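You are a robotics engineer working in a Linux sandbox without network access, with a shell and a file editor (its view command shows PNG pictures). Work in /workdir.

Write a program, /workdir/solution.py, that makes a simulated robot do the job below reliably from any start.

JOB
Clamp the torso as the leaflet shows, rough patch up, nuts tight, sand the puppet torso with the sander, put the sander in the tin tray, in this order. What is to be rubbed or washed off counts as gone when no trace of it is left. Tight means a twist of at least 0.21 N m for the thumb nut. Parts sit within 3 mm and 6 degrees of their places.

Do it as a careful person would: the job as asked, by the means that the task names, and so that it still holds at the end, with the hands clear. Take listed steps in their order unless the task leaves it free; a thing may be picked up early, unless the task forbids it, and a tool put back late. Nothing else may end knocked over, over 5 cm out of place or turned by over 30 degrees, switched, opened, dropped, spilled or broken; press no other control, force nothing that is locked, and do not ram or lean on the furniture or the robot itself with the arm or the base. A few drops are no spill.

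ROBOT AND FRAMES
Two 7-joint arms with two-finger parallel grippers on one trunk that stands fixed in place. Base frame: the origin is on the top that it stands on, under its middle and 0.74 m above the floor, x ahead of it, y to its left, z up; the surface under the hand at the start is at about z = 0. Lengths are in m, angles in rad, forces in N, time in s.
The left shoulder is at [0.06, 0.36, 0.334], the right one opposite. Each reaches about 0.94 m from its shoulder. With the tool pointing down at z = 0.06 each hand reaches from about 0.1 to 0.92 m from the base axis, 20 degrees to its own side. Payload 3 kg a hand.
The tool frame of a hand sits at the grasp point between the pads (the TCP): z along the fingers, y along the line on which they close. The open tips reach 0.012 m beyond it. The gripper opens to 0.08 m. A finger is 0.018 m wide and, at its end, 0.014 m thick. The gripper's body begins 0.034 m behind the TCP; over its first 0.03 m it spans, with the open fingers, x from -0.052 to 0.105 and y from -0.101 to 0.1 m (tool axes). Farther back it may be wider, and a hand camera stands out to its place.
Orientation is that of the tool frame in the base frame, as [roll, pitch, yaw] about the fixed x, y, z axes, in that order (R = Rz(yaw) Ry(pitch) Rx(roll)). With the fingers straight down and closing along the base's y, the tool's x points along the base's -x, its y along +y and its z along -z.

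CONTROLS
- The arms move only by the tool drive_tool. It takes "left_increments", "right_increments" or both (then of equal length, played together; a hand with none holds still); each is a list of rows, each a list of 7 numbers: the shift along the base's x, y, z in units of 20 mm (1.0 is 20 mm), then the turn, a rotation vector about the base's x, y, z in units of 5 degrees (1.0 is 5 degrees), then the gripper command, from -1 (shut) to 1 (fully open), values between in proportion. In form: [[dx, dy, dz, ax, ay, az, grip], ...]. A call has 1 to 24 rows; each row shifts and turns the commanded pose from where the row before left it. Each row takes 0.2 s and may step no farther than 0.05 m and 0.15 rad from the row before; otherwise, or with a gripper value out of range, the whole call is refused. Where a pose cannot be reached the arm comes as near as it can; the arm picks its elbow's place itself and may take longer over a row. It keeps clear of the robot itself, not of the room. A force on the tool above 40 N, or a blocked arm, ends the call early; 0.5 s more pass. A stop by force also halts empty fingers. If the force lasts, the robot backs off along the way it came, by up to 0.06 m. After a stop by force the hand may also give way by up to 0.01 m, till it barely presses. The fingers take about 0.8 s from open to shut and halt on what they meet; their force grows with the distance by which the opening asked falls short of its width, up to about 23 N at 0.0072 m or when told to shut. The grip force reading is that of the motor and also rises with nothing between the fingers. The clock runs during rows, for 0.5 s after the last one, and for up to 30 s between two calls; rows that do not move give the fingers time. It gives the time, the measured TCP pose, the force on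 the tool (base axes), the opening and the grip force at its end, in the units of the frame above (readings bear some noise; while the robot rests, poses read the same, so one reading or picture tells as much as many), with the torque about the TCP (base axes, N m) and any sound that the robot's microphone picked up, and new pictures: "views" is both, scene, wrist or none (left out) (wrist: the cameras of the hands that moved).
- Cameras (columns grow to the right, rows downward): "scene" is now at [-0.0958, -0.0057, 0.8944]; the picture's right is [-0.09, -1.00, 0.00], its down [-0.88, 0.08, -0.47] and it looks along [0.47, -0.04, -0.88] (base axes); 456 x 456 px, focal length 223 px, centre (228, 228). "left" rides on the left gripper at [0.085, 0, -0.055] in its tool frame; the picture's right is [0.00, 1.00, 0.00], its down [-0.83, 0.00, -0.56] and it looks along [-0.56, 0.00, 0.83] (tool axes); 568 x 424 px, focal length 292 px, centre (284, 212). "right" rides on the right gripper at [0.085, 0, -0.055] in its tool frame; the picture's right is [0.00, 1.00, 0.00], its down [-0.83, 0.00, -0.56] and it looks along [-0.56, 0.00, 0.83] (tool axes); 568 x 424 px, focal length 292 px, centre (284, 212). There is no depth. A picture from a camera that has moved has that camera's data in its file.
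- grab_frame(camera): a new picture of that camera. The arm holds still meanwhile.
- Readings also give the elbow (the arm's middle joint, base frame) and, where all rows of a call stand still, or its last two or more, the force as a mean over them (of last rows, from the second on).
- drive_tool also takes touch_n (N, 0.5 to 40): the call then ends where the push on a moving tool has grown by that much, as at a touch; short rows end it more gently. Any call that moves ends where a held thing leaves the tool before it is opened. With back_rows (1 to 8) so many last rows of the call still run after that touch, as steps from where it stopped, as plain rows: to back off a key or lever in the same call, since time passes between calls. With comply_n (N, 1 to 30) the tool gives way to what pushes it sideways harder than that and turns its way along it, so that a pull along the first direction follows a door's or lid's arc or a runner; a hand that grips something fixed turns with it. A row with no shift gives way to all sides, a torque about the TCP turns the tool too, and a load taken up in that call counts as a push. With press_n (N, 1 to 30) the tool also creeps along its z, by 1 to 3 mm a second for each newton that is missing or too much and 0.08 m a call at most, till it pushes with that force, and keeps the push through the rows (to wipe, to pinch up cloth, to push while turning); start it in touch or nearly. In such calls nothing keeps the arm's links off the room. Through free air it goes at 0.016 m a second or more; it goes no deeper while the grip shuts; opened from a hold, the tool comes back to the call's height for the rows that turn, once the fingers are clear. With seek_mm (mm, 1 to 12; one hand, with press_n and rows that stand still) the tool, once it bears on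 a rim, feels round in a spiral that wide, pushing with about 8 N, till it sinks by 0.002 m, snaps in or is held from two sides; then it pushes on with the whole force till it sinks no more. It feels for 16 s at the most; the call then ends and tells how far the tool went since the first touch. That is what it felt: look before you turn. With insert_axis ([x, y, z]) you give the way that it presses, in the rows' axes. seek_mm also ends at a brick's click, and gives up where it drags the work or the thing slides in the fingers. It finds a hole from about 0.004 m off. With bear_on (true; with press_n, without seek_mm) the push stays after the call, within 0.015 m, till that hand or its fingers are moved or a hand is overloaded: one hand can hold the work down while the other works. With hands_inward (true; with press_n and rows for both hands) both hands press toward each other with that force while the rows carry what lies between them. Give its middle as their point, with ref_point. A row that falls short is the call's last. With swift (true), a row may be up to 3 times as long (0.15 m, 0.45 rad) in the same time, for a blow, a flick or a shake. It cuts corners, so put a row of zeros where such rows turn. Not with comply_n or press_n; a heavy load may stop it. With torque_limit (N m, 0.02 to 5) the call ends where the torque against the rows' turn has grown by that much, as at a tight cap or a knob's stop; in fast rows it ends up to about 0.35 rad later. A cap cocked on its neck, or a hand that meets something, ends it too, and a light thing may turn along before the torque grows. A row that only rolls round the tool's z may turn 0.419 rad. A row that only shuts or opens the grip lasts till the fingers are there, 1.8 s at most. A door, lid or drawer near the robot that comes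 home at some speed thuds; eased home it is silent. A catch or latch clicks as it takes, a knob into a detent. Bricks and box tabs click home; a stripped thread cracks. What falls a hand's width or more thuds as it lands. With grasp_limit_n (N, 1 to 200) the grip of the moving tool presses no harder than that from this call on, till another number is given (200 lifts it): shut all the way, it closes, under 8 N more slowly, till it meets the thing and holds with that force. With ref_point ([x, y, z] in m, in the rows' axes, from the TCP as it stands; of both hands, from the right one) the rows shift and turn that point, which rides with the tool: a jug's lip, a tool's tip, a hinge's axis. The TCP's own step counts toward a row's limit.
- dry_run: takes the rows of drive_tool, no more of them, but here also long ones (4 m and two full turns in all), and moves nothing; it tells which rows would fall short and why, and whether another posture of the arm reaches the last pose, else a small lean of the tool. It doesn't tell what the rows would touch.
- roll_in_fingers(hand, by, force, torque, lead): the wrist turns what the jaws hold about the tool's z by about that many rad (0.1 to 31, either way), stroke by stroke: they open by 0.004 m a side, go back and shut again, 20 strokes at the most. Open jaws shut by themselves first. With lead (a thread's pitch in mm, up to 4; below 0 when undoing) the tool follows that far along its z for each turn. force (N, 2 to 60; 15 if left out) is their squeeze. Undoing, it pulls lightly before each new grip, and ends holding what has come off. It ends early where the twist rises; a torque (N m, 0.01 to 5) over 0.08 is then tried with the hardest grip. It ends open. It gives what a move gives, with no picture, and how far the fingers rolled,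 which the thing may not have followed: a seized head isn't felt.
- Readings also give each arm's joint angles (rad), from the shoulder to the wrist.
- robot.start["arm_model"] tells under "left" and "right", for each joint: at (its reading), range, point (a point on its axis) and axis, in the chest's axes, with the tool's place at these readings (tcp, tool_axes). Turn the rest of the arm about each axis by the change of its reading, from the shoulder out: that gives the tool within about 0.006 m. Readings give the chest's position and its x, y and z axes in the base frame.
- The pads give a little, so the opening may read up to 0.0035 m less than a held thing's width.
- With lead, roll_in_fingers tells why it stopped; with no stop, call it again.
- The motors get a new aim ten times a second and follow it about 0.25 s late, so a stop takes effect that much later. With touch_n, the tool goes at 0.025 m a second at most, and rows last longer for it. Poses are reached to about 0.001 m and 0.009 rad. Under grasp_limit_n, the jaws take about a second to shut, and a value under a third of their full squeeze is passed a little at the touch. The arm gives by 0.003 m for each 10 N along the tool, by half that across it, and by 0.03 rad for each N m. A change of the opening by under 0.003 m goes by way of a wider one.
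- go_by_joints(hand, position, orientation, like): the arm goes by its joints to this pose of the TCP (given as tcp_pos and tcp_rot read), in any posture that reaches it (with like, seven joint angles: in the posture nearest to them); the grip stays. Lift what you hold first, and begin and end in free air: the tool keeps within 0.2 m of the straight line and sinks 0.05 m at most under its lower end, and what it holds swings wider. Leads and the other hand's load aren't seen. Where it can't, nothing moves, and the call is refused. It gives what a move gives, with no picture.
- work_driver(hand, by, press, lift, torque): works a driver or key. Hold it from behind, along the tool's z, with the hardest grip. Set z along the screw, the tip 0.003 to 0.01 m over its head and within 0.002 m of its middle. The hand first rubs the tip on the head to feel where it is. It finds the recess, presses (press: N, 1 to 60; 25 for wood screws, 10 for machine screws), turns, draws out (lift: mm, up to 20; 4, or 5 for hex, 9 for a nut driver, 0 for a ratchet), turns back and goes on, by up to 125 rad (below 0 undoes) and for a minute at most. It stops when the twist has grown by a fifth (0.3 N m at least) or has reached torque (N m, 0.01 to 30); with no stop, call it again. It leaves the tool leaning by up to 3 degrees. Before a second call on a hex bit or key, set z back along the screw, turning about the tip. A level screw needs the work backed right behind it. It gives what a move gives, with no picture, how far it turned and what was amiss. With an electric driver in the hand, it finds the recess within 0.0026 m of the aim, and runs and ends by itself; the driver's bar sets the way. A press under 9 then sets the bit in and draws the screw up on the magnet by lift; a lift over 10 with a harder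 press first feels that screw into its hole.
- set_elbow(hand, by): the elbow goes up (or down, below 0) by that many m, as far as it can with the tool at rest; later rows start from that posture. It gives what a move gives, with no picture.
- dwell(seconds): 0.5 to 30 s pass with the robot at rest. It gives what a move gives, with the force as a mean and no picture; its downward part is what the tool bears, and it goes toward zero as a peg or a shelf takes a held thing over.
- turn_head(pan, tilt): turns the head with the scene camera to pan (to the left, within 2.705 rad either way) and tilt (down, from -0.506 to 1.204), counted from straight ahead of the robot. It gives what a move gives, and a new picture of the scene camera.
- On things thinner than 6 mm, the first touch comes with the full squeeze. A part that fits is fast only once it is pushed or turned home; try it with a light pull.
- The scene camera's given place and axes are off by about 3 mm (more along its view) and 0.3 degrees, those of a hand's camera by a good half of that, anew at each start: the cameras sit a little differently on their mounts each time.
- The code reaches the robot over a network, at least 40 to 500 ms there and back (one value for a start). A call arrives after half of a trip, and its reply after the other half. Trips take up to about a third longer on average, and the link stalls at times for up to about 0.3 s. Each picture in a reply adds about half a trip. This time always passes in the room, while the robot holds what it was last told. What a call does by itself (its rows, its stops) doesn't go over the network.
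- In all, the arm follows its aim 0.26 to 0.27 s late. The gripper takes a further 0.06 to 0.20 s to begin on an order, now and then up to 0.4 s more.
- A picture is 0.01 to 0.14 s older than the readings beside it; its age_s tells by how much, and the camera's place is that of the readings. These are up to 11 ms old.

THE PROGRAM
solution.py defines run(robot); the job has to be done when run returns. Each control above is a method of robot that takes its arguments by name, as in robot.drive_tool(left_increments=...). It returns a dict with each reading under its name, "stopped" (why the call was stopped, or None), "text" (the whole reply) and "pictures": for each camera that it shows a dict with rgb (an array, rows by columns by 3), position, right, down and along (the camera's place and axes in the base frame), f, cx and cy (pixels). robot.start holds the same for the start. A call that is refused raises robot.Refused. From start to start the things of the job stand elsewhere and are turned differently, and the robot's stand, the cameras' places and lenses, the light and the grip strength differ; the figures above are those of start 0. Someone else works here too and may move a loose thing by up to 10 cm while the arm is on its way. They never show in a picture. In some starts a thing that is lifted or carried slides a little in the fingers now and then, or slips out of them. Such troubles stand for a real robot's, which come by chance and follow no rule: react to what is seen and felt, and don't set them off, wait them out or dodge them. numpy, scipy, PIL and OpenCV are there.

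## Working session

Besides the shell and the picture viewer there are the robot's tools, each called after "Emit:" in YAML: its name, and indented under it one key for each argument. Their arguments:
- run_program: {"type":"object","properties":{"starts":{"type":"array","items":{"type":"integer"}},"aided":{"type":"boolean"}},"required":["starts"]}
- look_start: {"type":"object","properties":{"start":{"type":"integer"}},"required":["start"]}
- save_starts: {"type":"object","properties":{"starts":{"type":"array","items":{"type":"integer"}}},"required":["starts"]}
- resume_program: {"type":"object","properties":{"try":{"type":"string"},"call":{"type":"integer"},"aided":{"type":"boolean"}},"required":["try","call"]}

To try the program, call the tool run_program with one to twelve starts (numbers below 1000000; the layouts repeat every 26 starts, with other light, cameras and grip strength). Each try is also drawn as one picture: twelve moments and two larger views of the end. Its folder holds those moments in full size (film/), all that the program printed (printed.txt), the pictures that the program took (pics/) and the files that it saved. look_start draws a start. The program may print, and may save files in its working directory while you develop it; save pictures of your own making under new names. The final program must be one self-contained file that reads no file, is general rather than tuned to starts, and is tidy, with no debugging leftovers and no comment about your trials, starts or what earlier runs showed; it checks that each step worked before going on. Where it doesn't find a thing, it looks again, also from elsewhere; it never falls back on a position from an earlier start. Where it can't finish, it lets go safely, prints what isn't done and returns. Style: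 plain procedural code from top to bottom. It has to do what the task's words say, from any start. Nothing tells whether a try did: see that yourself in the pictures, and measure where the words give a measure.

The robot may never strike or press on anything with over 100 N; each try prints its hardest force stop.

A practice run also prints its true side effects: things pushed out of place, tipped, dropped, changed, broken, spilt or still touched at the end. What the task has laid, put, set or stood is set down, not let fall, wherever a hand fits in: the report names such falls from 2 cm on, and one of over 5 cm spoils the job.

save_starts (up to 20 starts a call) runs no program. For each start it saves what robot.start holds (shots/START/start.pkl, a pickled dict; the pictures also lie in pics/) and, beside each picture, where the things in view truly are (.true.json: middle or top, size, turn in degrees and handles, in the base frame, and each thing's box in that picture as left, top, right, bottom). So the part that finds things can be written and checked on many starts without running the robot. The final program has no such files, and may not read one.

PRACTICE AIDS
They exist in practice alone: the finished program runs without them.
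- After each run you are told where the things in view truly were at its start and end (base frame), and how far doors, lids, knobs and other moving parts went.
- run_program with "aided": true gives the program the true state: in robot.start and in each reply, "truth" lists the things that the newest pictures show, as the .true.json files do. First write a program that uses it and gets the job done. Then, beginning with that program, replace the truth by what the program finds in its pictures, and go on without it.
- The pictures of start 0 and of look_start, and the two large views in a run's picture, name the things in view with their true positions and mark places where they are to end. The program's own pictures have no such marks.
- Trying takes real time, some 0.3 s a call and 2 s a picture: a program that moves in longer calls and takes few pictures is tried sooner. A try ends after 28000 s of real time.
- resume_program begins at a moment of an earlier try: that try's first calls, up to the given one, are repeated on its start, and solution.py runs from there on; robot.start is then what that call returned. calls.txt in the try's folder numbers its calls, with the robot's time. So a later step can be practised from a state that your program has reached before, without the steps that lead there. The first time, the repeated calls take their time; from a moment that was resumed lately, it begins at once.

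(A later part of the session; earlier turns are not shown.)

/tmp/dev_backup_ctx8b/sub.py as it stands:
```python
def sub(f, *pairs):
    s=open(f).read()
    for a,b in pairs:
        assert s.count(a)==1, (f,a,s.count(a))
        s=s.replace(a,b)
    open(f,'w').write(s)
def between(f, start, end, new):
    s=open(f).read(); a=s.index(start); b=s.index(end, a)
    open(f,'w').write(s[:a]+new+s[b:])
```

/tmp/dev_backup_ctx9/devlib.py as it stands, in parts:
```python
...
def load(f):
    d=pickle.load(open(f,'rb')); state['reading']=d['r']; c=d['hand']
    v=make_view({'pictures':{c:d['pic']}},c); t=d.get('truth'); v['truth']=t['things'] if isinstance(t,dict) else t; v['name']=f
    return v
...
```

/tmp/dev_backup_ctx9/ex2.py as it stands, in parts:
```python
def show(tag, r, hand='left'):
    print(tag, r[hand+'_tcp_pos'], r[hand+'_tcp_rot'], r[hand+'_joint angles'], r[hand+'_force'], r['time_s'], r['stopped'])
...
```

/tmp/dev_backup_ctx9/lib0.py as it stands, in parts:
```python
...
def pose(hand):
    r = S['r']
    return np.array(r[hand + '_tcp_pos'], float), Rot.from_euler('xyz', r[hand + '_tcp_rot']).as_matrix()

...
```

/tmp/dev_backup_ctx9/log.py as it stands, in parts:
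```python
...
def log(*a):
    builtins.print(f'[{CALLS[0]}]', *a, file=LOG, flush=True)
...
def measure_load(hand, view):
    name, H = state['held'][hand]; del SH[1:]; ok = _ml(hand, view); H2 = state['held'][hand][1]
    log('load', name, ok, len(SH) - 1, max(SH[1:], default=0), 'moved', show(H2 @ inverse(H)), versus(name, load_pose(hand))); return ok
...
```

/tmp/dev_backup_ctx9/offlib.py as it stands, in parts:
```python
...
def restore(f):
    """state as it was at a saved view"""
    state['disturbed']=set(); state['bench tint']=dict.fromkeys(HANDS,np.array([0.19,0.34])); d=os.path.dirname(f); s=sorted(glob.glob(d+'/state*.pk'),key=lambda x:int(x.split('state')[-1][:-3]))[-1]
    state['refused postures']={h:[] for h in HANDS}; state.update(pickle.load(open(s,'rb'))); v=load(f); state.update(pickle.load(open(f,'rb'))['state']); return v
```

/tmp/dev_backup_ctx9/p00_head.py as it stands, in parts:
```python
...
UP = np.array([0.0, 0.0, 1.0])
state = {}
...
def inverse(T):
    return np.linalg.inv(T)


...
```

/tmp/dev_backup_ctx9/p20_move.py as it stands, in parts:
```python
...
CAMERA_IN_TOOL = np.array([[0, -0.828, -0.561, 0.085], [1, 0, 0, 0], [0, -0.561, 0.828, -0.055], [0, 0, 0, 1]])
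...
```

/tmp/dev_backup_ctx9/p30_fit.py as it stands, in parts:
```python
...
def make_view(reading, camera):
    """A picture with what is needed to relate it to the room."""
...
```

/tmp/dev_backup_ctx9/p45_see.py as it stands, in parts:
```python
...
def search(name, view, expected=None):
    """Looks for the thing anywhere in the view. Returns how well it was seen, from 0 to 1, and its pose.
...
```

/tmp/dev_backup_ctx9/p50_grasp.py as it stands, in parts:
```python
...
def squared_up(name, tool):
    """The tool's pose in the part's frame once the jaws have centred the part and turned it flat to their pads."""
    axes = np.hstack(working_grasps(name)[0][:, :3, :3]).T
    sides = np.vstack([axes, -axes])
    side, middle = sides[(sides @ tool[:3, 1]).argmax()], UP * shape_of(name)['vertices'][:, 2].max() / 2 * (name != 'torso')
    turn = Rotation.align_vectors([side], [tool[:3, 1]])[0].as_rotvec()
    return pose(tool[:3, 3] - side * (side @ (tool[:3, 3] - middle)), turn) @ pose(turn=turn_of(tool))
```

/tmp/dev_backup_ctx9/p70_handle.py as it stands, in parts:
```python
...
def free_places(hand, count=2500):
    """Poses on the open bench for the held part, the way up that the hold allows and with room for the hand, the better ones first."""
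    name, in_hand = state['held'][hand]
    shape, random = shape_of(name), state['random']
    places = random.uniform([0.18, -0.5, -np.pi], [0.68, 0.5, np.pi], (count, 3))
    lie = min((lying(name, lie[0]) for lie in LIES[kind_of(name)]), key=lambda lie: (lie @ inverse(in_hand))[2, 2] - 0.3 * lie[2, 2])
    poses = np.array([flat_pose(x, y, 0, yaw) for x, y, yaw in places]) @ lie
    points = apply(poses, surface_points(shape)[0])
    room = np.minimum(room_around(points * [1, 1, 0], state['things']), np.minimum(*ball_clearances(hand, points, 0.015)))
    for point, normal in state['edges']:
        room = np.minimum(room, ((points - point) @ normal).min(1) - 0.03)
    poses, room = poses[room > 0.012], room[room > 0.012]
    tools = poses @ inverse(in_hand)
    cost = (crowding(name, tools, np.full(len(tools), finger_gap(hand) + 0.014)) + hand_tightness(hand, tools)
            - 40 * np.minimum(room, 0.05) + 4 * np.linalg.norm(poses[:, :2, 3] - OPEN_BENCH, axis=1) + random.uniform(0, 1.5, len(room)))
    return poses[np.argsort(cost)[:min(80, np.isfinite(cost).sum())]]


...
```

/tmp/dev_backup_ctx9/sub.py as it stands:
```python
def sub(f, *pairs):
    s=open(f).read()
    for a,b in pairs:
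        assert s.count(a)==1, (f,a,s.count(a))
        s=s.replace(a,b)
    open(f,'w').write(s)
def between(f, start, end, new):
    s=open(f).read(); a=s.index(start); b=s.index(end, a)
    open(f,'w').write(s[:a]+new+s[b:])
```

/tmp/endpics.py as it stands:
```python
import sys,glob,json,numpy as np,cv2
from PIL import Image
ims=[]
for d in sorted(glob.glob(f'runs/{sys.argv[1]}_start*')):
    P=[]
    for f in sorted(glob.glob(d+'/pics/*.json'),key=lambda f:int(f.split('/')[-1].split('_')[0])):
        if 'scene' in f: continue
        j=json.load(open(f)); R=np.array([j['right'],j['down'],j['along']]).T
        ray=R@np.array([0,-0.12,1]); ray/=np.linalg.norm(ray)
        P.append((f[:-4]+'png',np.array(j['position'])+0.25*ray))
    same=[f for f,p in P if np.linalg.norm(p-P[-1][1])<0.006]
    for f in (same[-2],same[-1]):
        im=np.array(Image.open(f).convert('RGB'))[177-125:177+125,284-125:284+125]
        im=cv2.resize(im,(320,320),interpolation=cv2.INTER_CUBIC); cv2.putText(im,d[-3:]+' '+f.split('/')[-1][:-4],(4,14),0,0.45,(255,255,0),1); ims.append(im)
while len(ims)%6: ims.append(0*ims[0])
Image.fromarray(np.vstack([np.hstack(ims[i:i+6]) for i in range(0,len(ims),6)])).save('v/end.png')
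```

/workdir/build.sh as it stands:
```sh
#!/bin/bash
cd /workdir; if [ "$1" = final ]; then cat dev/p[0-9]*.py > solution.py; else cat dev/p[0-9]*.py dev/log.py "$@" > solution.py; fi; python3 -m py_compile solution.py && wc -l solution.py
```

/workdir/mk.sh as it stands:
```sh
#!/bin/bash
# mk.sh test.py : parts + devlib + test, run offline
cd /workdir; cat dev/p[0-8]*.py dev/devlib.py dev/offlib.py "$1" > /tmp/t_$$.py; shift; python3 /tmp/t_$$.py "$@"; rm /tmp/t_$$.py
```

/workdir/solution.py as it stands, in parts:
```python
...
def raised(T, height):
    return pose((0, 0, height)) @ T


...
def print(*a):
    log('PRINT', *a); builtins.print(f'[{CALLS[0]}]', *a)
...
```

Emit:
run_program:
  starts: [319,102,103,104]
  aided: true

```text
start 319: the program ran to its end; ended at 998 s after 579 calls; force stops 0; side effects: none; picture: runs/075_start319/film.png
truly, at the start (base frame, m): waist cradle middle [0.142, -0.086, 0.017], turned 8.0 degrees; puppet torso middle [0.114, 0.169, 0.031], turned -90.0 degrees; clamp bar middle [0.259, -0.434, 0.013], turned 16.0 degrees; thumb nut middle [0.226, -0.213, 0.009], turned -137.0 degrees; thumb nut middle [0.242, -0.278, 0.009], turned -27.0 degrees; sander middle [0.411, -0.255, 0.016], turned -67.0 degrees; jig tray top [0.486, -0.397, 0.004], turned -23.0 degrees; leaflet middle [0.539, 0.044, 0.133], turned -53.0 degrees; tin tray middle [0.486, -0.397, 0.009], turned -23.0 degrees
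truly, at the end (base frame, m): waist cradle middle [0.26, -0.055, 0.035], turned -54.0 degrees; puppet torso middle [0.289, -0.096, 0.052], turned -54.0 degrees; clamp bar middle [0.259, -0.055, 0.065], turned 126.0 degrees; thumb nut middle [0.225, -0.079, 0.086], turned -6.0 degrees; thumb nut middle [0.294, -0.03, 0.086], turned -179.0 degrees; sander middle [0.487, -0.393, 0.02], turned 158.0 degrees; jig tray top [0.486, -0.397, 0.004], turned -23.0 degrees
[361] Setback in "screw the second nut on": the second nut slipped out of the fingers
[579] The torso is clamped and sanded, and the sander is in the tray.

start 102: the program ran to its end; ended at 1067 s after 571 calls; force stops 0; side effects: none; picture: runs/075_start102/film.png
truly, at the start (base frame, m): waist cradle middle [0.145, -0.117, 0.017], turned 16.0 degrees; puppet torso middle [0.06, 0.172, 0.023], turned -177.0 degrees; clamp bar middle [0.434, -0.332, 0.013], turned 123.0 degrees; thumb nut middle [0.319, -0.266, 0.009], turned -37.0 degrees; thumb nut middle [0.426, -0.247, 0.009], turned -79.0 degrees; sander middle [0.223, -0.284, 0.016], turned 28.0 degrees; jig tray top [0.598, -0.333, 0.004], turned -34.0 degrees; leaflet middle [0.534, 0.05, 0.133], turned -54.0 degrees; tin tray middle [0.598, -0.333, 0.009], turned -34.0 degrees; torso rest middle [0.226, 0.189, 0.014], turned -54.0 degrees
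truly, at the end (base frame, m): waist cradle middle [0.26, -0.055, 0.035], turned 126.0 degrees; puppet torso middle [0.289, -0.096, 0.052], turned -54.0 degrees; clamp bar middle [0.259, -0.055, 0.065], turned 126.0 degrees; thumb nut middle [0.294, -0.03, 0.086], turned -3.0 degrees; thumb nut middle [0.225, -0.079, 0.086], turned -64.0 degrees; sander middle [0.6, -0.334, 0.02], turned -154.0 degrees; jig tray top [0.598, -0.333, 0.004], turned -34.0 degrees
[570] The torso is clamped and sanded, and the sander is in the tray.

start 103: the program ran to its end; ended at 1076 s after 538 calls; force stops 0; side effects: none; picture: runs/075_start103/film.png
truly, at the start (base frame, m): waist cradle middle [0.084, -0.126, 0.017], turned -138.0 degrees; puppet torso middle [0.074, 0.166, 0.023], turned -65.0 degrees; clamp bar middle [0.337, -0.483, 0.013], turned 53.0 degrees; thumb nut middle [0.182, -0.249, 0.009], turned 36.0 degrees; sander middle [0.407, -0.242, 0.016], turned 31.0 degrees; jig tray top [0.549, -0.39, 0.004], turned -70.0 degrees; leaflet middle [0.534, 0.05, 0.133], turned -54.0 degrees; tin tray middle [0.549, -0.39, 0.009], turned -70.0 degrees
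truly, at the end (base frame, m): waist cradle middle [0.259, -0.055, 0.035], turned -55.0 degrees; puppet torso middle [0.289, -0.095, 0.052], turned -54.0 degrees; clamp bar middle [0.26, -0.055, 0.065], turned 126.0 degrees; thumb nut middle [0.294, -0.03, 0.086], turned 92.0 degrees; thumb nut middle [0.225, -0.079, 0.086], turned 122.0 degrees; sander middle [0.551, -0.391, 0.02], turned -11.0 degrees; jig tray top [0.549, -0.39, 0.004], turned -70.0 degrees
[162] Setback in "put the bar over the torso": the bar slipped out of the fingers
[538] The torso is clamped and sanded, and the sander is in the tray.

start 104: the program ran to its end; ended at 1028 s after 575 calls; force stops 0; side effects: none; picture: runs/075_start104/film.png
truly, at the start (base frame, m): waist cradle middle [0.262, 0.109, 0.017], turned -71.0 degrees; puppet torso middle [0.419, 0.271, 0.031], turned -96.0 degrees; clamp bar middle [0.151, -0.12, 0.013], turned 132.0 degrees; thumb nut middle [0.195, 0.037, 0.009], turned -43.0 degrees; thumb nut middle [0.197, -0.289, 0.009], turned 11.0 degrees; sander middle [0.241, -0.214, 0.016], turned 145.0 degrees; jig tray top [0.386, -0.406, 0.004], turned -67.0 degrees; leaflet middle [0.623, -0.128, 0.133], turned -98.0 degrees; torso rest middle [0.419, 0.272, 0.014], turned -96.0 degrees; tin tray middle [0.386, -0.406, 0.009], turned -67.0 degrees
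truly, at the end (base frame, m): waist cradle middle [0.356, -0.01, 0.035], turned -100.0 degrees; puppet torso middle [0.349, -0.059, 0.052], turned -99.0 degrees; clamp bar middle [0.357, -0.01, 0.065], turned 81.0 degrees; thumb nut middle [0.315, -0.003, 0.086], turned -111.0 degrees; thumb nut middle [0.398, -0.017, 0.086], turned -154.0 degrees; sander middle [0.388, -0.405, 0.02], turned 113.0 degrees; jig tray top [0.386, -0.406, 0.004], turned -67.0 degrees
[43] Setback in "put the cradle on the studs": the cradle slipped out of the fingers
[135] Setback in "put the bar over the torso": the bar slipped out of the fingers
[503] Setback in "sand the rough patch": the sander slipped out of the fingers
[575] The torso is clamped and sanded, and the sander is in the tray.
```

```bash
cd /workdir && ./build.sh final && cmp solution.py /tmp/final_v2.py && python3 - <<'E'
import glob,json,numpy as np,cv2
from PIL import Image
d='runs/074_start319'
fs=sorted(glob.glob(d+'/pics/*.png'),key=lambda f:int(f.split('/')[-1].split('_')[0]))
calls=[l.split() for l in open(d+'/calls.txt') if 'grab_frame' in l]
fs=[f for f in fs if not f.split('/')[-1].startswith('000')]
print(len(fs),len(calls))
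ims=[]
for f,c in zip(fs,calls):
    if 400<float(c[1])<600:
        im=cv2.resize(np.array(Image.open(f).convert('RGB'))[::-1,::-1],(378,282),interpolation=cv2.INTER_AREA); cv2.putText(im,f.split('/')[-1][:-4]+' c'+c[0]+' '+c[1],(4,14),0,0.45,(255,255,0),1); ims.append(im)
while len(ims)%5: ims.append(0*ims[0])
Image.fromarray(np.vstack([np.hstack(ims[i:i+5]) for i in range(0,len(ims),5)])).save('v/a.png')
E
```

```text
1786 solution.py
93 93
```

View /workdir/v/a.png

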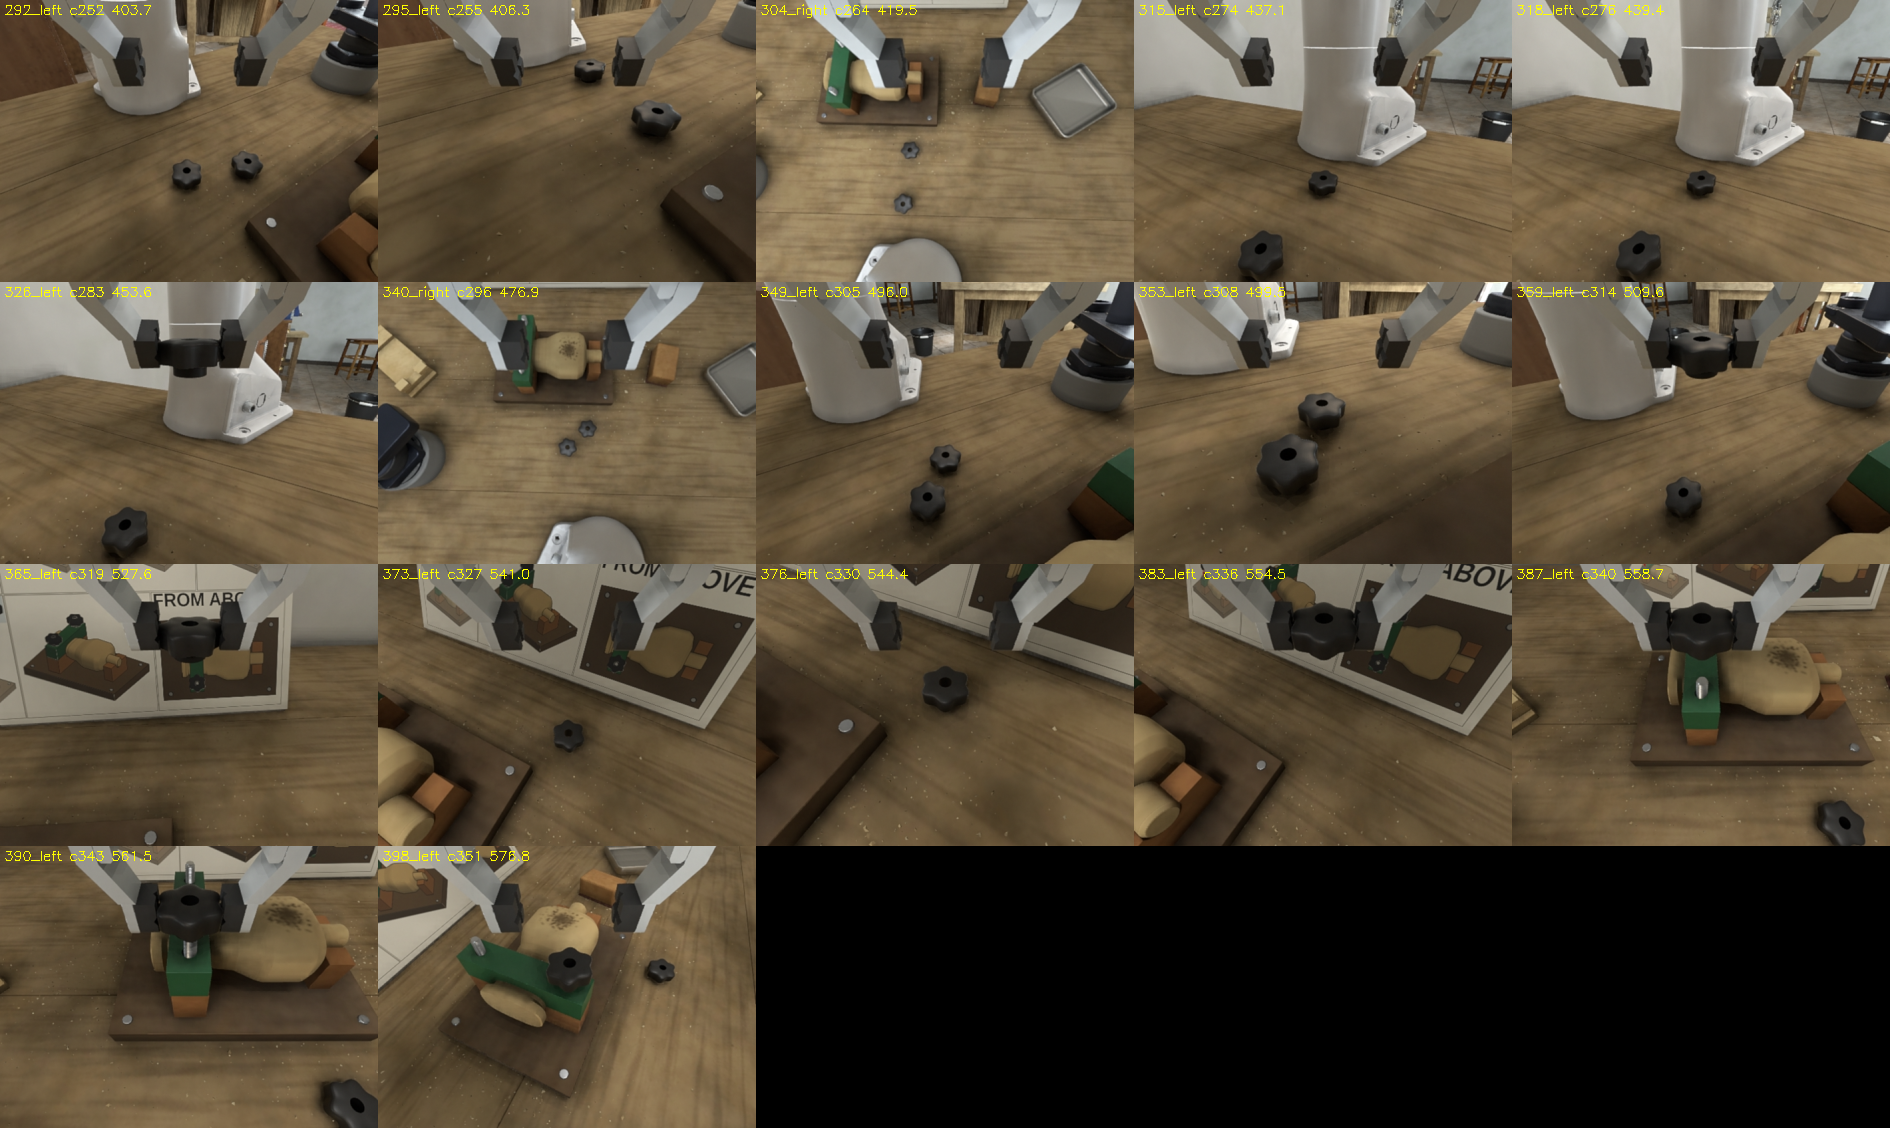

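```bash
cd /workdir && cat runs/074_start319/pics/326_left.json; echo; grep -n "=====" runs/075_start319/log.txt; cat > dev/t75.py <<'E'
import re
d='runs/075_start319'; L=open(d+'/log.txt').read().split('\n'); i=[k for k,l in enumerate(L) if '===== screw the first' in l][0]
f=[re.search(r'\] (v\d+) ',l)[1] for l in L[i:] if re.search(r'\] (v\d+) ',l)][0]
v=restore(f'{d}/{f}.pkl')
j=json.load(open('runs/074_start319/pics/326_left.json'))
C=pose(j['position']); C[:3,:3]=Rotation.from_matrix(np.stack([j['right'],j['down'],j['along']],1)).as_matrix()
tool=C@inverse(CAMERA_IN_TOOL); tool[:3,:3]=Rotation.from_matrix(tool[:3,:3]).as_matrix()
print('tool',show(tool),'lean',np.degrees(np.arccos(-tool[2,2])))
state['reading']={**state['reading'],'left_tcp_pos':tool[:3,3],'left_tcp_rot':Rotation.from_matrix(tool[:3,:3]).as_euler('xyz'),'left_finger_gap':0.03}
view=make_view({'pictures':{'left':{**j,'rgb':np.array(Image.open('runs/074_start319/pics/326_left.png').convert('RGB'))}}},'left')
state['things'].pop('first nut')
for z in (0.014,0.016,0.018):
    nut=pose(tool[:3,3]-z*UP); state['held']={'left':('first nut',inverse(squared_up('first nut',inverse(nut)@tool)))}
    n0=len(free_places('left')); H=state['held']['left'][1]; ok=measure_load('left',view)
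    print(z,'places before',n0,'seen',ok,'slid',(inverse(H)@state['held']['left'][1])[2,3],'after',len(free_places('left')))
E
./mk.sh dev/t75.py
```

```text
{"position": [0.2286, -0.1126, 0.1431], "right": [0.8742, -0.4856, 0.0023], "down": [-0.2246, -0.4001, 0.8885], "along": [-0.4305, -0.7772, -0.4588], "f": 292.5, "cx": 284.0, "cy": 212.0, "age_s": 0.032}
1:[0] ===== find the things t 0.0 cpu 0
25:[17] ===== put the cradle on the studs t 24.3 cpu 11
54:[58] ===== lay the torso in the cradle t 95.9 cpu 15
117:[127] ===== put the bar over the torso t 196.4 cpu 28
174:[181] ===== screw the first nut on t 282.3 cpu 41
305:[315] ===== screw the second nut on t 544.8 cpu 65
468:[477] ===== retighten the first nut t 841.0 cpu 91
486:[500] ===== check the torso in the clamp t 875.2 cpu 92
490:[505] ===== sand the rough patch t 884.1 cpu 93
537:[561] ===== put the sander in the tray t 970.1 cpu 95
547:[571] ===== check the torso again t 985.9 cpu 98
551:[575] ===== take the hands clear t 991.1 cpu 99
tool [ 179.6013 -200.8464  135.4464] rot [139.3732  81.9581 -35.385 ] lean 28.56935643538753
0.014 places before 0 seen True slid -0.002374557374848237 after 0
0.016 places before 0 seen True slid 0.0 after 0
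0.018 places before 80 seen True slid 0.0016738429507355268 after 0
```

```bash
cd /workdir && python3 - <<'E'
exec(open('dev/sub.py').read())
sub('dev/p70_handle.py',("    tools = poses @ inverse(in_hand)\n","    tools = raised(poses, 0.004) @ inverse(in_hand)  # some slack, as the part may sit a little deeper in the fingers than planned\n"))
E
./mk.sh dev/t75.py && ./build.sh final && cp solution.py /tmp/final_v3.py && diff /tmp/final_v2.py solution.py
```

```text
tool [ 179.6013 -200.8464  135.4464] rot [139.3732  81.9581 -35.385 ] lean 28.56935643538753
0.014 places before 80 seen True slid -0.002374557374848237 after 80
0.016 places before 80 seen True slid 0.0 after 80
0.018 places before 80 seen True slid 0.0016738429507355268 after 80
1786 solution.py
1421c1421
<     tools = poses @ inverse(in_hand)
---
>     tools = raised(poses, 0.004) @ inverse(in_hand)  # some slack, as the part may sit a little deeper in the fingers than planned
```

Emit:
run_program:
  starts: [324,325,326,327,328,329,330,331,332,333,334,335]

```text
start 324: the program ran to its end; ended at 1214 s after 589 calls; force stops 0; side effects: none; picture: runs/076_start324/film.png
truly, at the start (base frame, m): waist cradle middle [0.193, 0.025, 0.017], turned -51.0 degrees; puppet torso middle [0.202, 0.238, 0.032], turned 5.0 degrees; clamp bar middle [0.383, -0.277, 0.013], turned -2.0 degrees; thumb nut middle [0.213, -0.281, 0.009], turned 176.0 degrees; sander middle [0.472, -0.149, 0.016], turned 36.0 degrees; jig tray top [0.582, -0.294, 0.004], turned -80.0 degrees; leaflet middle [0.534, 0.05, 0.133], turned -54.0 degrees; tin tray middle [0.582, -0.294, 0.009], turned -80.0 degrees; torso rest middle [0.211, 0.22, 0.014], turned -28.0 degrees
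truly, at the end (base frame, m): waist cradle middle [0.26, -0.055, 0.035], turned 126.0 degrees; puppet torso middle [0.289, -0.095, 0.052], turned -55.0 degrees; clamp bar middle [0.26, -0.054, 0.065], turned -54.0 degrees; thumb nut middle [0.225, -0.079, 0.086], turned -118.0 degrees; thumb nut middle [0.294, -0.03, 0.086], turned 135.0 degrees; sander middle [0.58, -0.292, 0.02], turned 40.0 degrees; jig tray top [0.582, -0.294, 0.004], turned -80.0 degrees
Setback in "put the cradle on the studs": the hand met something on its way down to the cradle
The torso is clamped and sanded, and the sander is in the tray.

start 325: the program ran to its end; ended at 1056 s after 544 calls; force stops 0; side effects: none; picture: runs/076_start325/film.png
truly, at the start (base frame, m): waist cradle middle [0.3, 0.072, 0.017], turned 162.0 degrees; puppet torso middle [0.459, 0.264, 0.029], turned 119.0 degrees; clamp bar middle [0.281, -0.345, 0.013], turned -87.0 degrees; thumb nut middle [0.173, -0.234, 0.009], turned -40.0 degrees; sander middle [0.411, -0.363, 0.016], turned -28.0 degrees; jig tray top [0.335, -0.503, 0.004], turned 177.0 degrees; leaflet middle [0.625, -0.201, 0.133], turned -99.0 degrees; torso rest middle [0.477, 0.175, 0.014], turned -95.0 degrees; tin tray middle [0.335, -0.503, 0.009], turned 177.0 degrees
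truly, at the end (base frame, m): puppet torso middle [0.349, -0.131, 0.052], turned -99.0 degrees; clamp bar middle [0.356, -0.081, 0.065], turned -99.0 degrees; sander middle [0.336, -0.503, 0.02], turned 57.0 degrees; jig tray top [0.335, -0.503, 0.004], turned 177.0 degrees
The torso is clamped and sanded, and the sander is in the tray.

start 326: the program ran to its end; ended at 904 s after 549 calls; force stops 0; side effects: none; picture: runs/076_start326/film.png
truly, at the start (base frame, m): waist cradle middle [0.137, 0.099, 0.017], turned -143.0 degrees; puppet torso middle [0.502, 0.31, 0.026], turned 70.0 degrees; clamp bar middle [0.107, -0.142, 0.013], turned -168.0 degrees; thumb nut middle [0.004, -0.192, 0.009], turned 140.0 degrees; thumb nut middle [0.175, -0.242, 0.009], turned 95.0 degrees; sander middle [0.248, -0.205, 0.016], turned 175.0 degrees; jig tray top [0.321, -0.371, 0.004], turned -87.0 degrees; leaflet middle [0.554, -0.06, 0.133], turned -99.0 degrees; torso rest middle [0.434, 0.257, 0.014], turned -99.0 degrees; tin tray middle [0.321, -0.371, 0.009], turned -87.0 degrees
truly, at the end (base frame, m): waist cradle middle [0.286, 0.06, 0.035], turned -99.0 degrees; puppet torso middle [0.278, 0.012, 0.052], turned -99.0 degrees; clamp bar middle [0.286, 0.06, 0.065], turned 81.0 degrees; thumb nut middle [0.245, 0.067, 0.086], turned 24.0 degrees; thumb nut middle [0.328, 0.054, 0.086], turned 80.0 degrees; sander middle [0.321, -0.369, 0.02], turned -177.0 degrees; jig tray top [0.321, -0.371, 0.004], turned -87.0 degrees
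The torso is clamped and sanded, and the sander is in the tray.

start 327: the program ran to its end; ended at 829 s after 511 calls; force stops 0; side effects: none; picture: runs/076_start327/film.png
truly, at the start (base frame, m): waist cradle middle [0.16, 0.083, 0.017], turned 107.0 degrees; puppet torso middle [0.59, 0.379, 0.025], turned -22.0 degrees; clamp bar middle [0.188, -0.262, 0.013], turned 150.0 degrees; sander middle [0.438, -0.212, 0.016], turned 12.0 degrees; jig tray top [0.347, -0.303, 0.004], turned -131.0 degrees; leaflet middle [0.625, -0.06, 0.133], turned -99.0 degrees; torso rest middle [0.521, 0.303, 0.014], turned -126.0 degrees
truly, at the end (base frame, m): waist cradle middle [0.357, 0.06, 0.035], turned 81.0 degrees; puppet torso middle [0.349, 0.011, 0.052], turned -100.0 degrees; clamp bar middle [0.357, 0.06, 0.065], turned 81.0 degrees; thumb nut middle [0.315, 0.067, 0.086], turned 15.0 degrees; thumb nut middle [0.398, 0.054, 0.086], turned 136.0 degrees; sander middle [0.347, -0.302, 0.02], turned 139.0 degrees; jig tray top [0.347, -0.303, 0.004], turned -131.0 degrees
The torso is clamped and sanded, and the sander is in the tray.

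start 328: the program ran to its end; ended at 971 s after 534 calls; force stops 0; side effects: none; picture: runs/076_start328/film.png
truly, at the start (base frame, m): waist cradle middle [0.319, 0.099, 0.017], turned 62.0 degrees; puppet torso middle [0.475, 0.139, 0.031], turned -100.0 degrees; clamp bar middle [0.203, -0.103, 0.013], turned 31.0 degrees; thumb nut middle [0.336, -0.288, 0.009], turned 65.0 degrees; thumb nut middle [0.224, -0.315, 0.009], turned 84.0 degrees; sander middle [0.43, -0.357, 0.016], turned 6.0 degrees; leaflet middle [0.625, -0.201, 0.133], turned -99.0 degrees; tin tray middle [0.266, -0.48, 0.009], turned -16.0 degrees; torso rest middle [0.475, 0.14, 0.014], turned -100.0 degrees
truly, at the end (base frame, m): waist cradle middle [0.357, -0.081, 0.035], turned 81.0 degrees; puppet torso middle [0.349, -0.13, 0.052], turned -99.0 degrees; clamp bar middle [0.357, -0.081, 0.065], turned 81.0 degrees; thumb nut middle [0.398, -0.088, 0.086], turned 137.0 degrees; thumb nut middle [0.315, -0.074, 0.086], turned 19.0 degrees; sander middle [0.267, -0.482, 0.02], turned -16.0 degrees; jig tray top [0.266, -0.48, 0.004], turned -16.0 degrees
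The torso is clamped and sanded, and the sander is in the tray.

start 329: the program ran to its end; ended at 914 s after 493 calls; force stops 0; side effects: none; picture: runs/076_start329/film.png
truly, at the start (base frame, m): waist cradle middle [0.129, -0.006, 0.017], turned 105.0 degrees; puppet torso middle [0.219, 0.233, 0.024], turned 89.0 degrees; clamp bar middle [0.365, -0.292, 0.013], turned 157.0 degrees; thumb nut middle [0.541, -0.306, 0.009], turned -107.0 degrees; thumb nut middle [0.282, -0.259, 0.009], turned -33.0 degrees; sander middle [0.461, -0.242, 0.016], turned 86.0 degrees; jig tray top [0.512, -0.412, 0.004], turned 100.0 degrees; leaflet middle [0.533, 0.047, 0.133], turned -52.0 degrees; tin tray middle [0.512, -0.412, 0.009], turned 100.0 degrees; torso rest middle [0.173, 0.187, 0.014], turned -63.0 degrees
truly, at the end (base frame, m): waist cradle middle [0.26, -0.055, 0.035], turned 126.0 degrees; puppet torso middle [0.289, -0.096, 0.052], turned -54.0 degrees; clamp bar middle [0.26, -0.055, 0.065], turned 126.0 degrees; thumb nut middle [0.294, -0.03, 0.086], turned -86.0 degrees; thumb nut middle [0.225, -0.079, 0.086], turned 5.0 degrees; sander middle [0.513, -0.412, 0.02], turned -20.0 degrees; jig tray top [0.512, -0.412, 0.004], turned 100.0 degrees
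Setback in "sand the rough patch": the sander slipped out of the fingers
The torso is clamped and sanded, and the sander is in the tray.

start 330: the program ran to its end; ended at 789 s after 470 calls; force stops 0; side effects: none; picture: runs/076_start330/film.png
truly, at the start (base frame, m): waist cradle middle [0.321, 0.089, 0.017], turned -67.0 degrees; puppet torso middle [0.612, 0.21, 0.024], turned -53.0 degrees; clamp bar middle [0.166, -0.128, 0.013], turned -147.0 degrees; thumb nut middle [0.347, -0.351, 0.009], turned -165.0 degrees; sander middle [0.217, -0.249, 0.016], turned -149.0 degrees; jig tray top [0.418, -0.465, 0.004], turned -104.0 degrees; leaflet middle [0.625, -0.201, 0.133], turned -99.0 degrees; torso rest middle [0.542, 0.144, 0.014], turned -96.0 degrees; tin tray middle [0.418, -0.465, 0.009], turned -104.0 degrees
truly, at the end (base frame, m): puppet torso middle [0.348, -0.13, 0.052], turned -99.0 degrees; clamp bar middle [0.357, -0.081, 0.065], turned -100.0 degrees; thumb nut middle [0.315, -0.074, 0.086], turned -146.0 degrees; thumb nut middle [0.398, -0.088, 0.086], turned -78.0 degrees; sander middle [0.418, -0.47, 0.02], turned 136.0 degrees; jig tray top [0.418, -0.465, 0.004], turned -104.0 degrees
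The torso is clamped and sanded, and the sander is in the tray.

start 331: the program ran to its end; ended at 1097 s after 581 calls; force stops 1, the hardest at 40 N; side effects: none; picture: runs/076_start331/film.png
truly, at the start (base frame, m): waist cradle middle [0.174, 0.051, 0.017], turned 98.0 degrees; puppet torso middle [0.336, 0.295, 0.023], turned -139.0 degrees; clamp bar middle [0.195, -0.287, 0.013], turned -160.0 degrees; thumb nut middle [0.113, -0.108, 0.009], turned 119.0 degrees; thumb nut middle [0.315, -0.311, 0.009], turned -72.0 degrees; sander middle [0.277, -0.163, 0.016], turned -118.0 degrees; jig tray top [0.436, -0.357, 0.004], turned -121.0 degrees; leaflet middle [0.625, -0.059, 0.133], turned -99.0 degrees; tin tray middle [0.436, -0.357, 0.009], turned -121.0 degrees; torso rest middle [0.506, 0.257, 0.014], turned -99.0 degrees
truly, at the end (base frame, m): waist cradle middle [0.357, 0.06, 0.035], turned 81.0 degrees; puppet torso middle [0.349, 0.012, 0.052], turned -99.0 degrees; clamp bar middle [0.356, 0.061, 0.065], turned 81.0 degrees; thumb nut middle [0.398, 0.054, 0.086], turned 138.0 degrees; thumb nut middle [0.315, 0.067, 0.086], turned -73.0 degrees; sander middle [0.436, -0.357, 0.02], turned -62.0 degrees; jig tray top [0.436, -0.357, 0.004], turned -121.0 degrees
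Setback in "put the bar over the torso": the place to set it down is not free
Setback in "put the bar over the torso": the place to set it down is not free
Setback in "put the bar over the torso": the place to set it down is not free
Setback in "put the bar over the torso": the place to set it down is not free
Setback in "put the bar over the torso": the place to set it down is not free
Setback in "put the bar over the torso": the place to set it down is not free
Setback in "put the bar over the torso": the place to set it down is not free
The torso is clamped and sanded, and the sander is in the tray.

start 332: the program ran to its end; ended at 1168 s after 597 calls; force stops 0; side effects: none; picture: runs/076_start332/film.png
truly, at the start (base frame, m): waist cradle middle [0.142, 0.007, 0.017], turned -48.0 degrees; puppet torso middle [0.233, 0.226, 0.031], turned -83.0 degrees; clamp bar middle [0.397, -0.281, 0.013], turned -177.0 degrees; thumb nut middle [0.357, -0.424, 0.009], turned -134.0 degrees; thumb nut middle [0.346, -0.359, 0.009], turned 6.0 degrees; sander middle [0.153, -0.144, 0.016], turned 5.0 degrees; jig tray top [0.571, -0.305, 0.004], turned -74.0 degrees; leaflet middle [0.534, 0.05, 0.133], turned -54.0 degrees; tin tray middle [0.571, -0.305, 0.009], turned -74.0 degrees; torso rest middle [0.233, 0.226, 0.014], turned -83.0 degrees
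truly, at the end (base frame, m): waist cradle middle [0.26, -0.055, 0.035], turned -55.0 degrees; puppet torso middle [0.289, -0.096, 0.052], turned -54.0 degrees; clamp bar middle [0.259, -0.054, 0.065], turned 126.0 degrees; thumb nut middle [0.294, -0.03, 0.086], turned 134.0 degrees; thumb nut middle [0.225, -0.079, 0.086], turned -49.0 degrees; sander middle [0.572, -0.308, 0.02], turned 15.0 degrees; jig tray top [0.571, -0.305, 0.004], turned -74.0 degrees
Setback in "put the cradle on the studs": the cradle slipped out of the fingers
The torso is clamped and sanded, and the sander is in the tray.

start 333: the program ran to its end; ended at 905 s after 515 calls; force stops 0; side effects: none; picture: runs/076_start333/film.png
truly, at the start (base frame, m): waist cradle middle [0.204, 0.076, 0.017], turned -29.0 degrees; puppet torso middle [0.385, 0.282, 0.023], turned -138.0 degrees; clamp bar middle [0.204, -0.284, 0.013], turned 20.0 degrees; thumb nut middle [0.236, -0.191, 0.009], turned 75.0 degrees; sander middle [0.142, -0.126, 0.016], turned 42.0 degrees; jig tray top [0.48, -0.429, 0.004], turned -79.0 degrees; leaflet middle [0.623, -0.118, 0.133], turned -97.0 degrees; torso rest middle [0.506, 0.186, 0.014], turned -99.0 degrees; tin tray middle [0.48, -0.429, 0.009], turned -79.0 degrees
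truly, at the end (base frame, m): waist cradle middle [0.357, -0.011, 0.035], turned -100.0 degrees; puppet torso middle [0.349, -0.058, 0.052], turned -99.0 degrees; clamp bar middle [0.356, -0.01, 0.065], turned -99.0 degrees; thumb nut middle [0.398, -0.017, 0.086], turned 91.0 degrees; thumb nut middle [0.315, -0.003, 0.086], turned 54.0 degrees; sander middle [0.483, -0.431, 0.02], turned 131.0 degrees; jig tray top [0.48, -0.429, 0.004], turned -79.0 degrees
Setback in "screw the first nut on": the first nut slipped out of the fingers
The torso is clamped and sanded, and the sander is in the tray.

start 334: the program ran to its end; ended at 830 s after 471 calls; force stops 0; side effects: none; picture: runs/076_start334/film.png
truly, at the start (base frame, m): waist cradle middle [0.168, 0.057, 0.017], turned 157.0 degrees; puppet torso middle [0.418, 0.409, 0.028], turned 90.0 degrees; clamp bar middle [0.341, -0.187, 0.013], turned -103.0 degrees; thumb nut middle [0.129, -0.155, 0.009], turned -24.0 degrees; thumb nut middle [0.258, -0.221, 0.009], turned -15.0 degrees; sander middle [0.193, -0.059, 0.016], turned 95.0 degrees; jig tray top [0.412, -0.377, 0.004], turned -71.0 degrees; leaflet middle [0.62, -0.066, 0.133], turned -97.0 degrees; torso rest middle [0.467, 0.325, 0.014], turned -78.0 degrees
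truly, at the end (base frame, m): waist cradle middle [0.357, 0.061, 0.035], turned 80.0 degrees; puppet torso middle [0.349, 0.011, 0.052], turned -99.0 degrees; clamp bar middle [0.357, 0.06, 0.065], turned -99.0 degrees; thumb nut middle [0.398, 0.054, 0.086], turned 42.0 degrees; thumb nut middle [0.315, 0.067, 0.086], turned -18.0 degrees; sander middle [0.414, -0.381, 0.02], turned -160.0 degrees; jig tray top [0.412, -0.377, 0.004], turned -71.0 degrees
The torso is clamped and sanded, and the sander is in the tray.

start 335: the program ran to its end; ended at 1012 s after 537 calls; force stops 0; side effects: none; picture: runs/076_start335/film.png
truly, at the start (base frame, m): waist cradle middle [0.155, 0.06, 0.017], turned 126.0 degrees; puppet torso middle [0.158, 0.177, 0.028], turned 16.0 degrees; clamp bar middle [0.285, -0.311, 0.013], turned -42.0 degrees; thumb nut middle [0.375, -0.251, 0.009], turned 122.0 degrees; thumb nut middle [0.346, -0.435, 0.009], turned -36.0 degrees; sander middle [0.158, -0.175, 0.016], turned -80.0 degrees; jig tray top [0.598, -0.297, 0.004], turned -31.0 degrees; leaflet middle [0.551, 0.029, 0.133], turned -55.0 degrees; tin tray middle [0.598, -0.297, 0.009], turned -31.0 degrees; torso rest middle [0.195, 0.217, 0.014], turned -46.0 degrees
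truly, at the end (base frame, m): waist cradle middle [0.259, -0.054, 0.035], turned 126.0 degrees; puppet torso middle [0.289, -0.095, 0.052], turned -54.0 degrees; clamp bar middle [0.26, -0.055, 0.065], turned -54.0 degrees; thumb nut middle [0.294, -0.03, 0.086], turned 79.0 degrees; thumb nut middle [0.225, -0.079, 0.086], turned -86.0 degrees; sander middle [0.601, -0.299, 0.02], turned -152.0 degrees; jig tray top [0.598, -0.297, 0.004], turned -31.0 degrees
Setback in "lay the torso in the cradle": the hand met something on its way down to the torso
The torso is clamped and sanded, and the sander is in the tray.
```

```bash
cd /workdir && python3 /tmp/endpics.py 076 && cat > /tmp/seq.py <<'E'
import sys,glob,json,numpy as np,cv2
from PIL import Image
d=sys.argv[1]
fs=sorted(glob.glob(d+'/pics/*.png'),key=lambda f:int(f.split('/')[-1].split('_')[0]))
calls=[l.split() for l in open(d+'/calls.txt') if 'grab_frame' in l]
fs=[f for f in fs if not f.split('/')[-1].startswith('000')]
ims=[]
for f,c in zip(fs,calls):
    if float(sys.argv[2])<float(c[1])<float(sys.argv[3]):
        im=cv2.resize(np.array(Image.open(f).convert('RGB'))[::-1,::-1],(378,282),interpolation=cv2.INTER_AREA); cv2.putText(im,f.split('/')[-1][:-4]+' c'+c[0]+' '+c[1],(4,14),0,0.45,(255,255,0),1); ims.append(im)
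while len(ims)%5: ims.append(0*ims[0])
Image.fromarray(np.vstack([np.hstack(ims[i:i+5]) for i in range(0,len(ims),5)])).save(sys.argv[4] if len(sys.argv)>4 else 'v/a.png')
E
python3 /tmp/seq.py runs/076_start331 150 420
```

```text
(no output)
```

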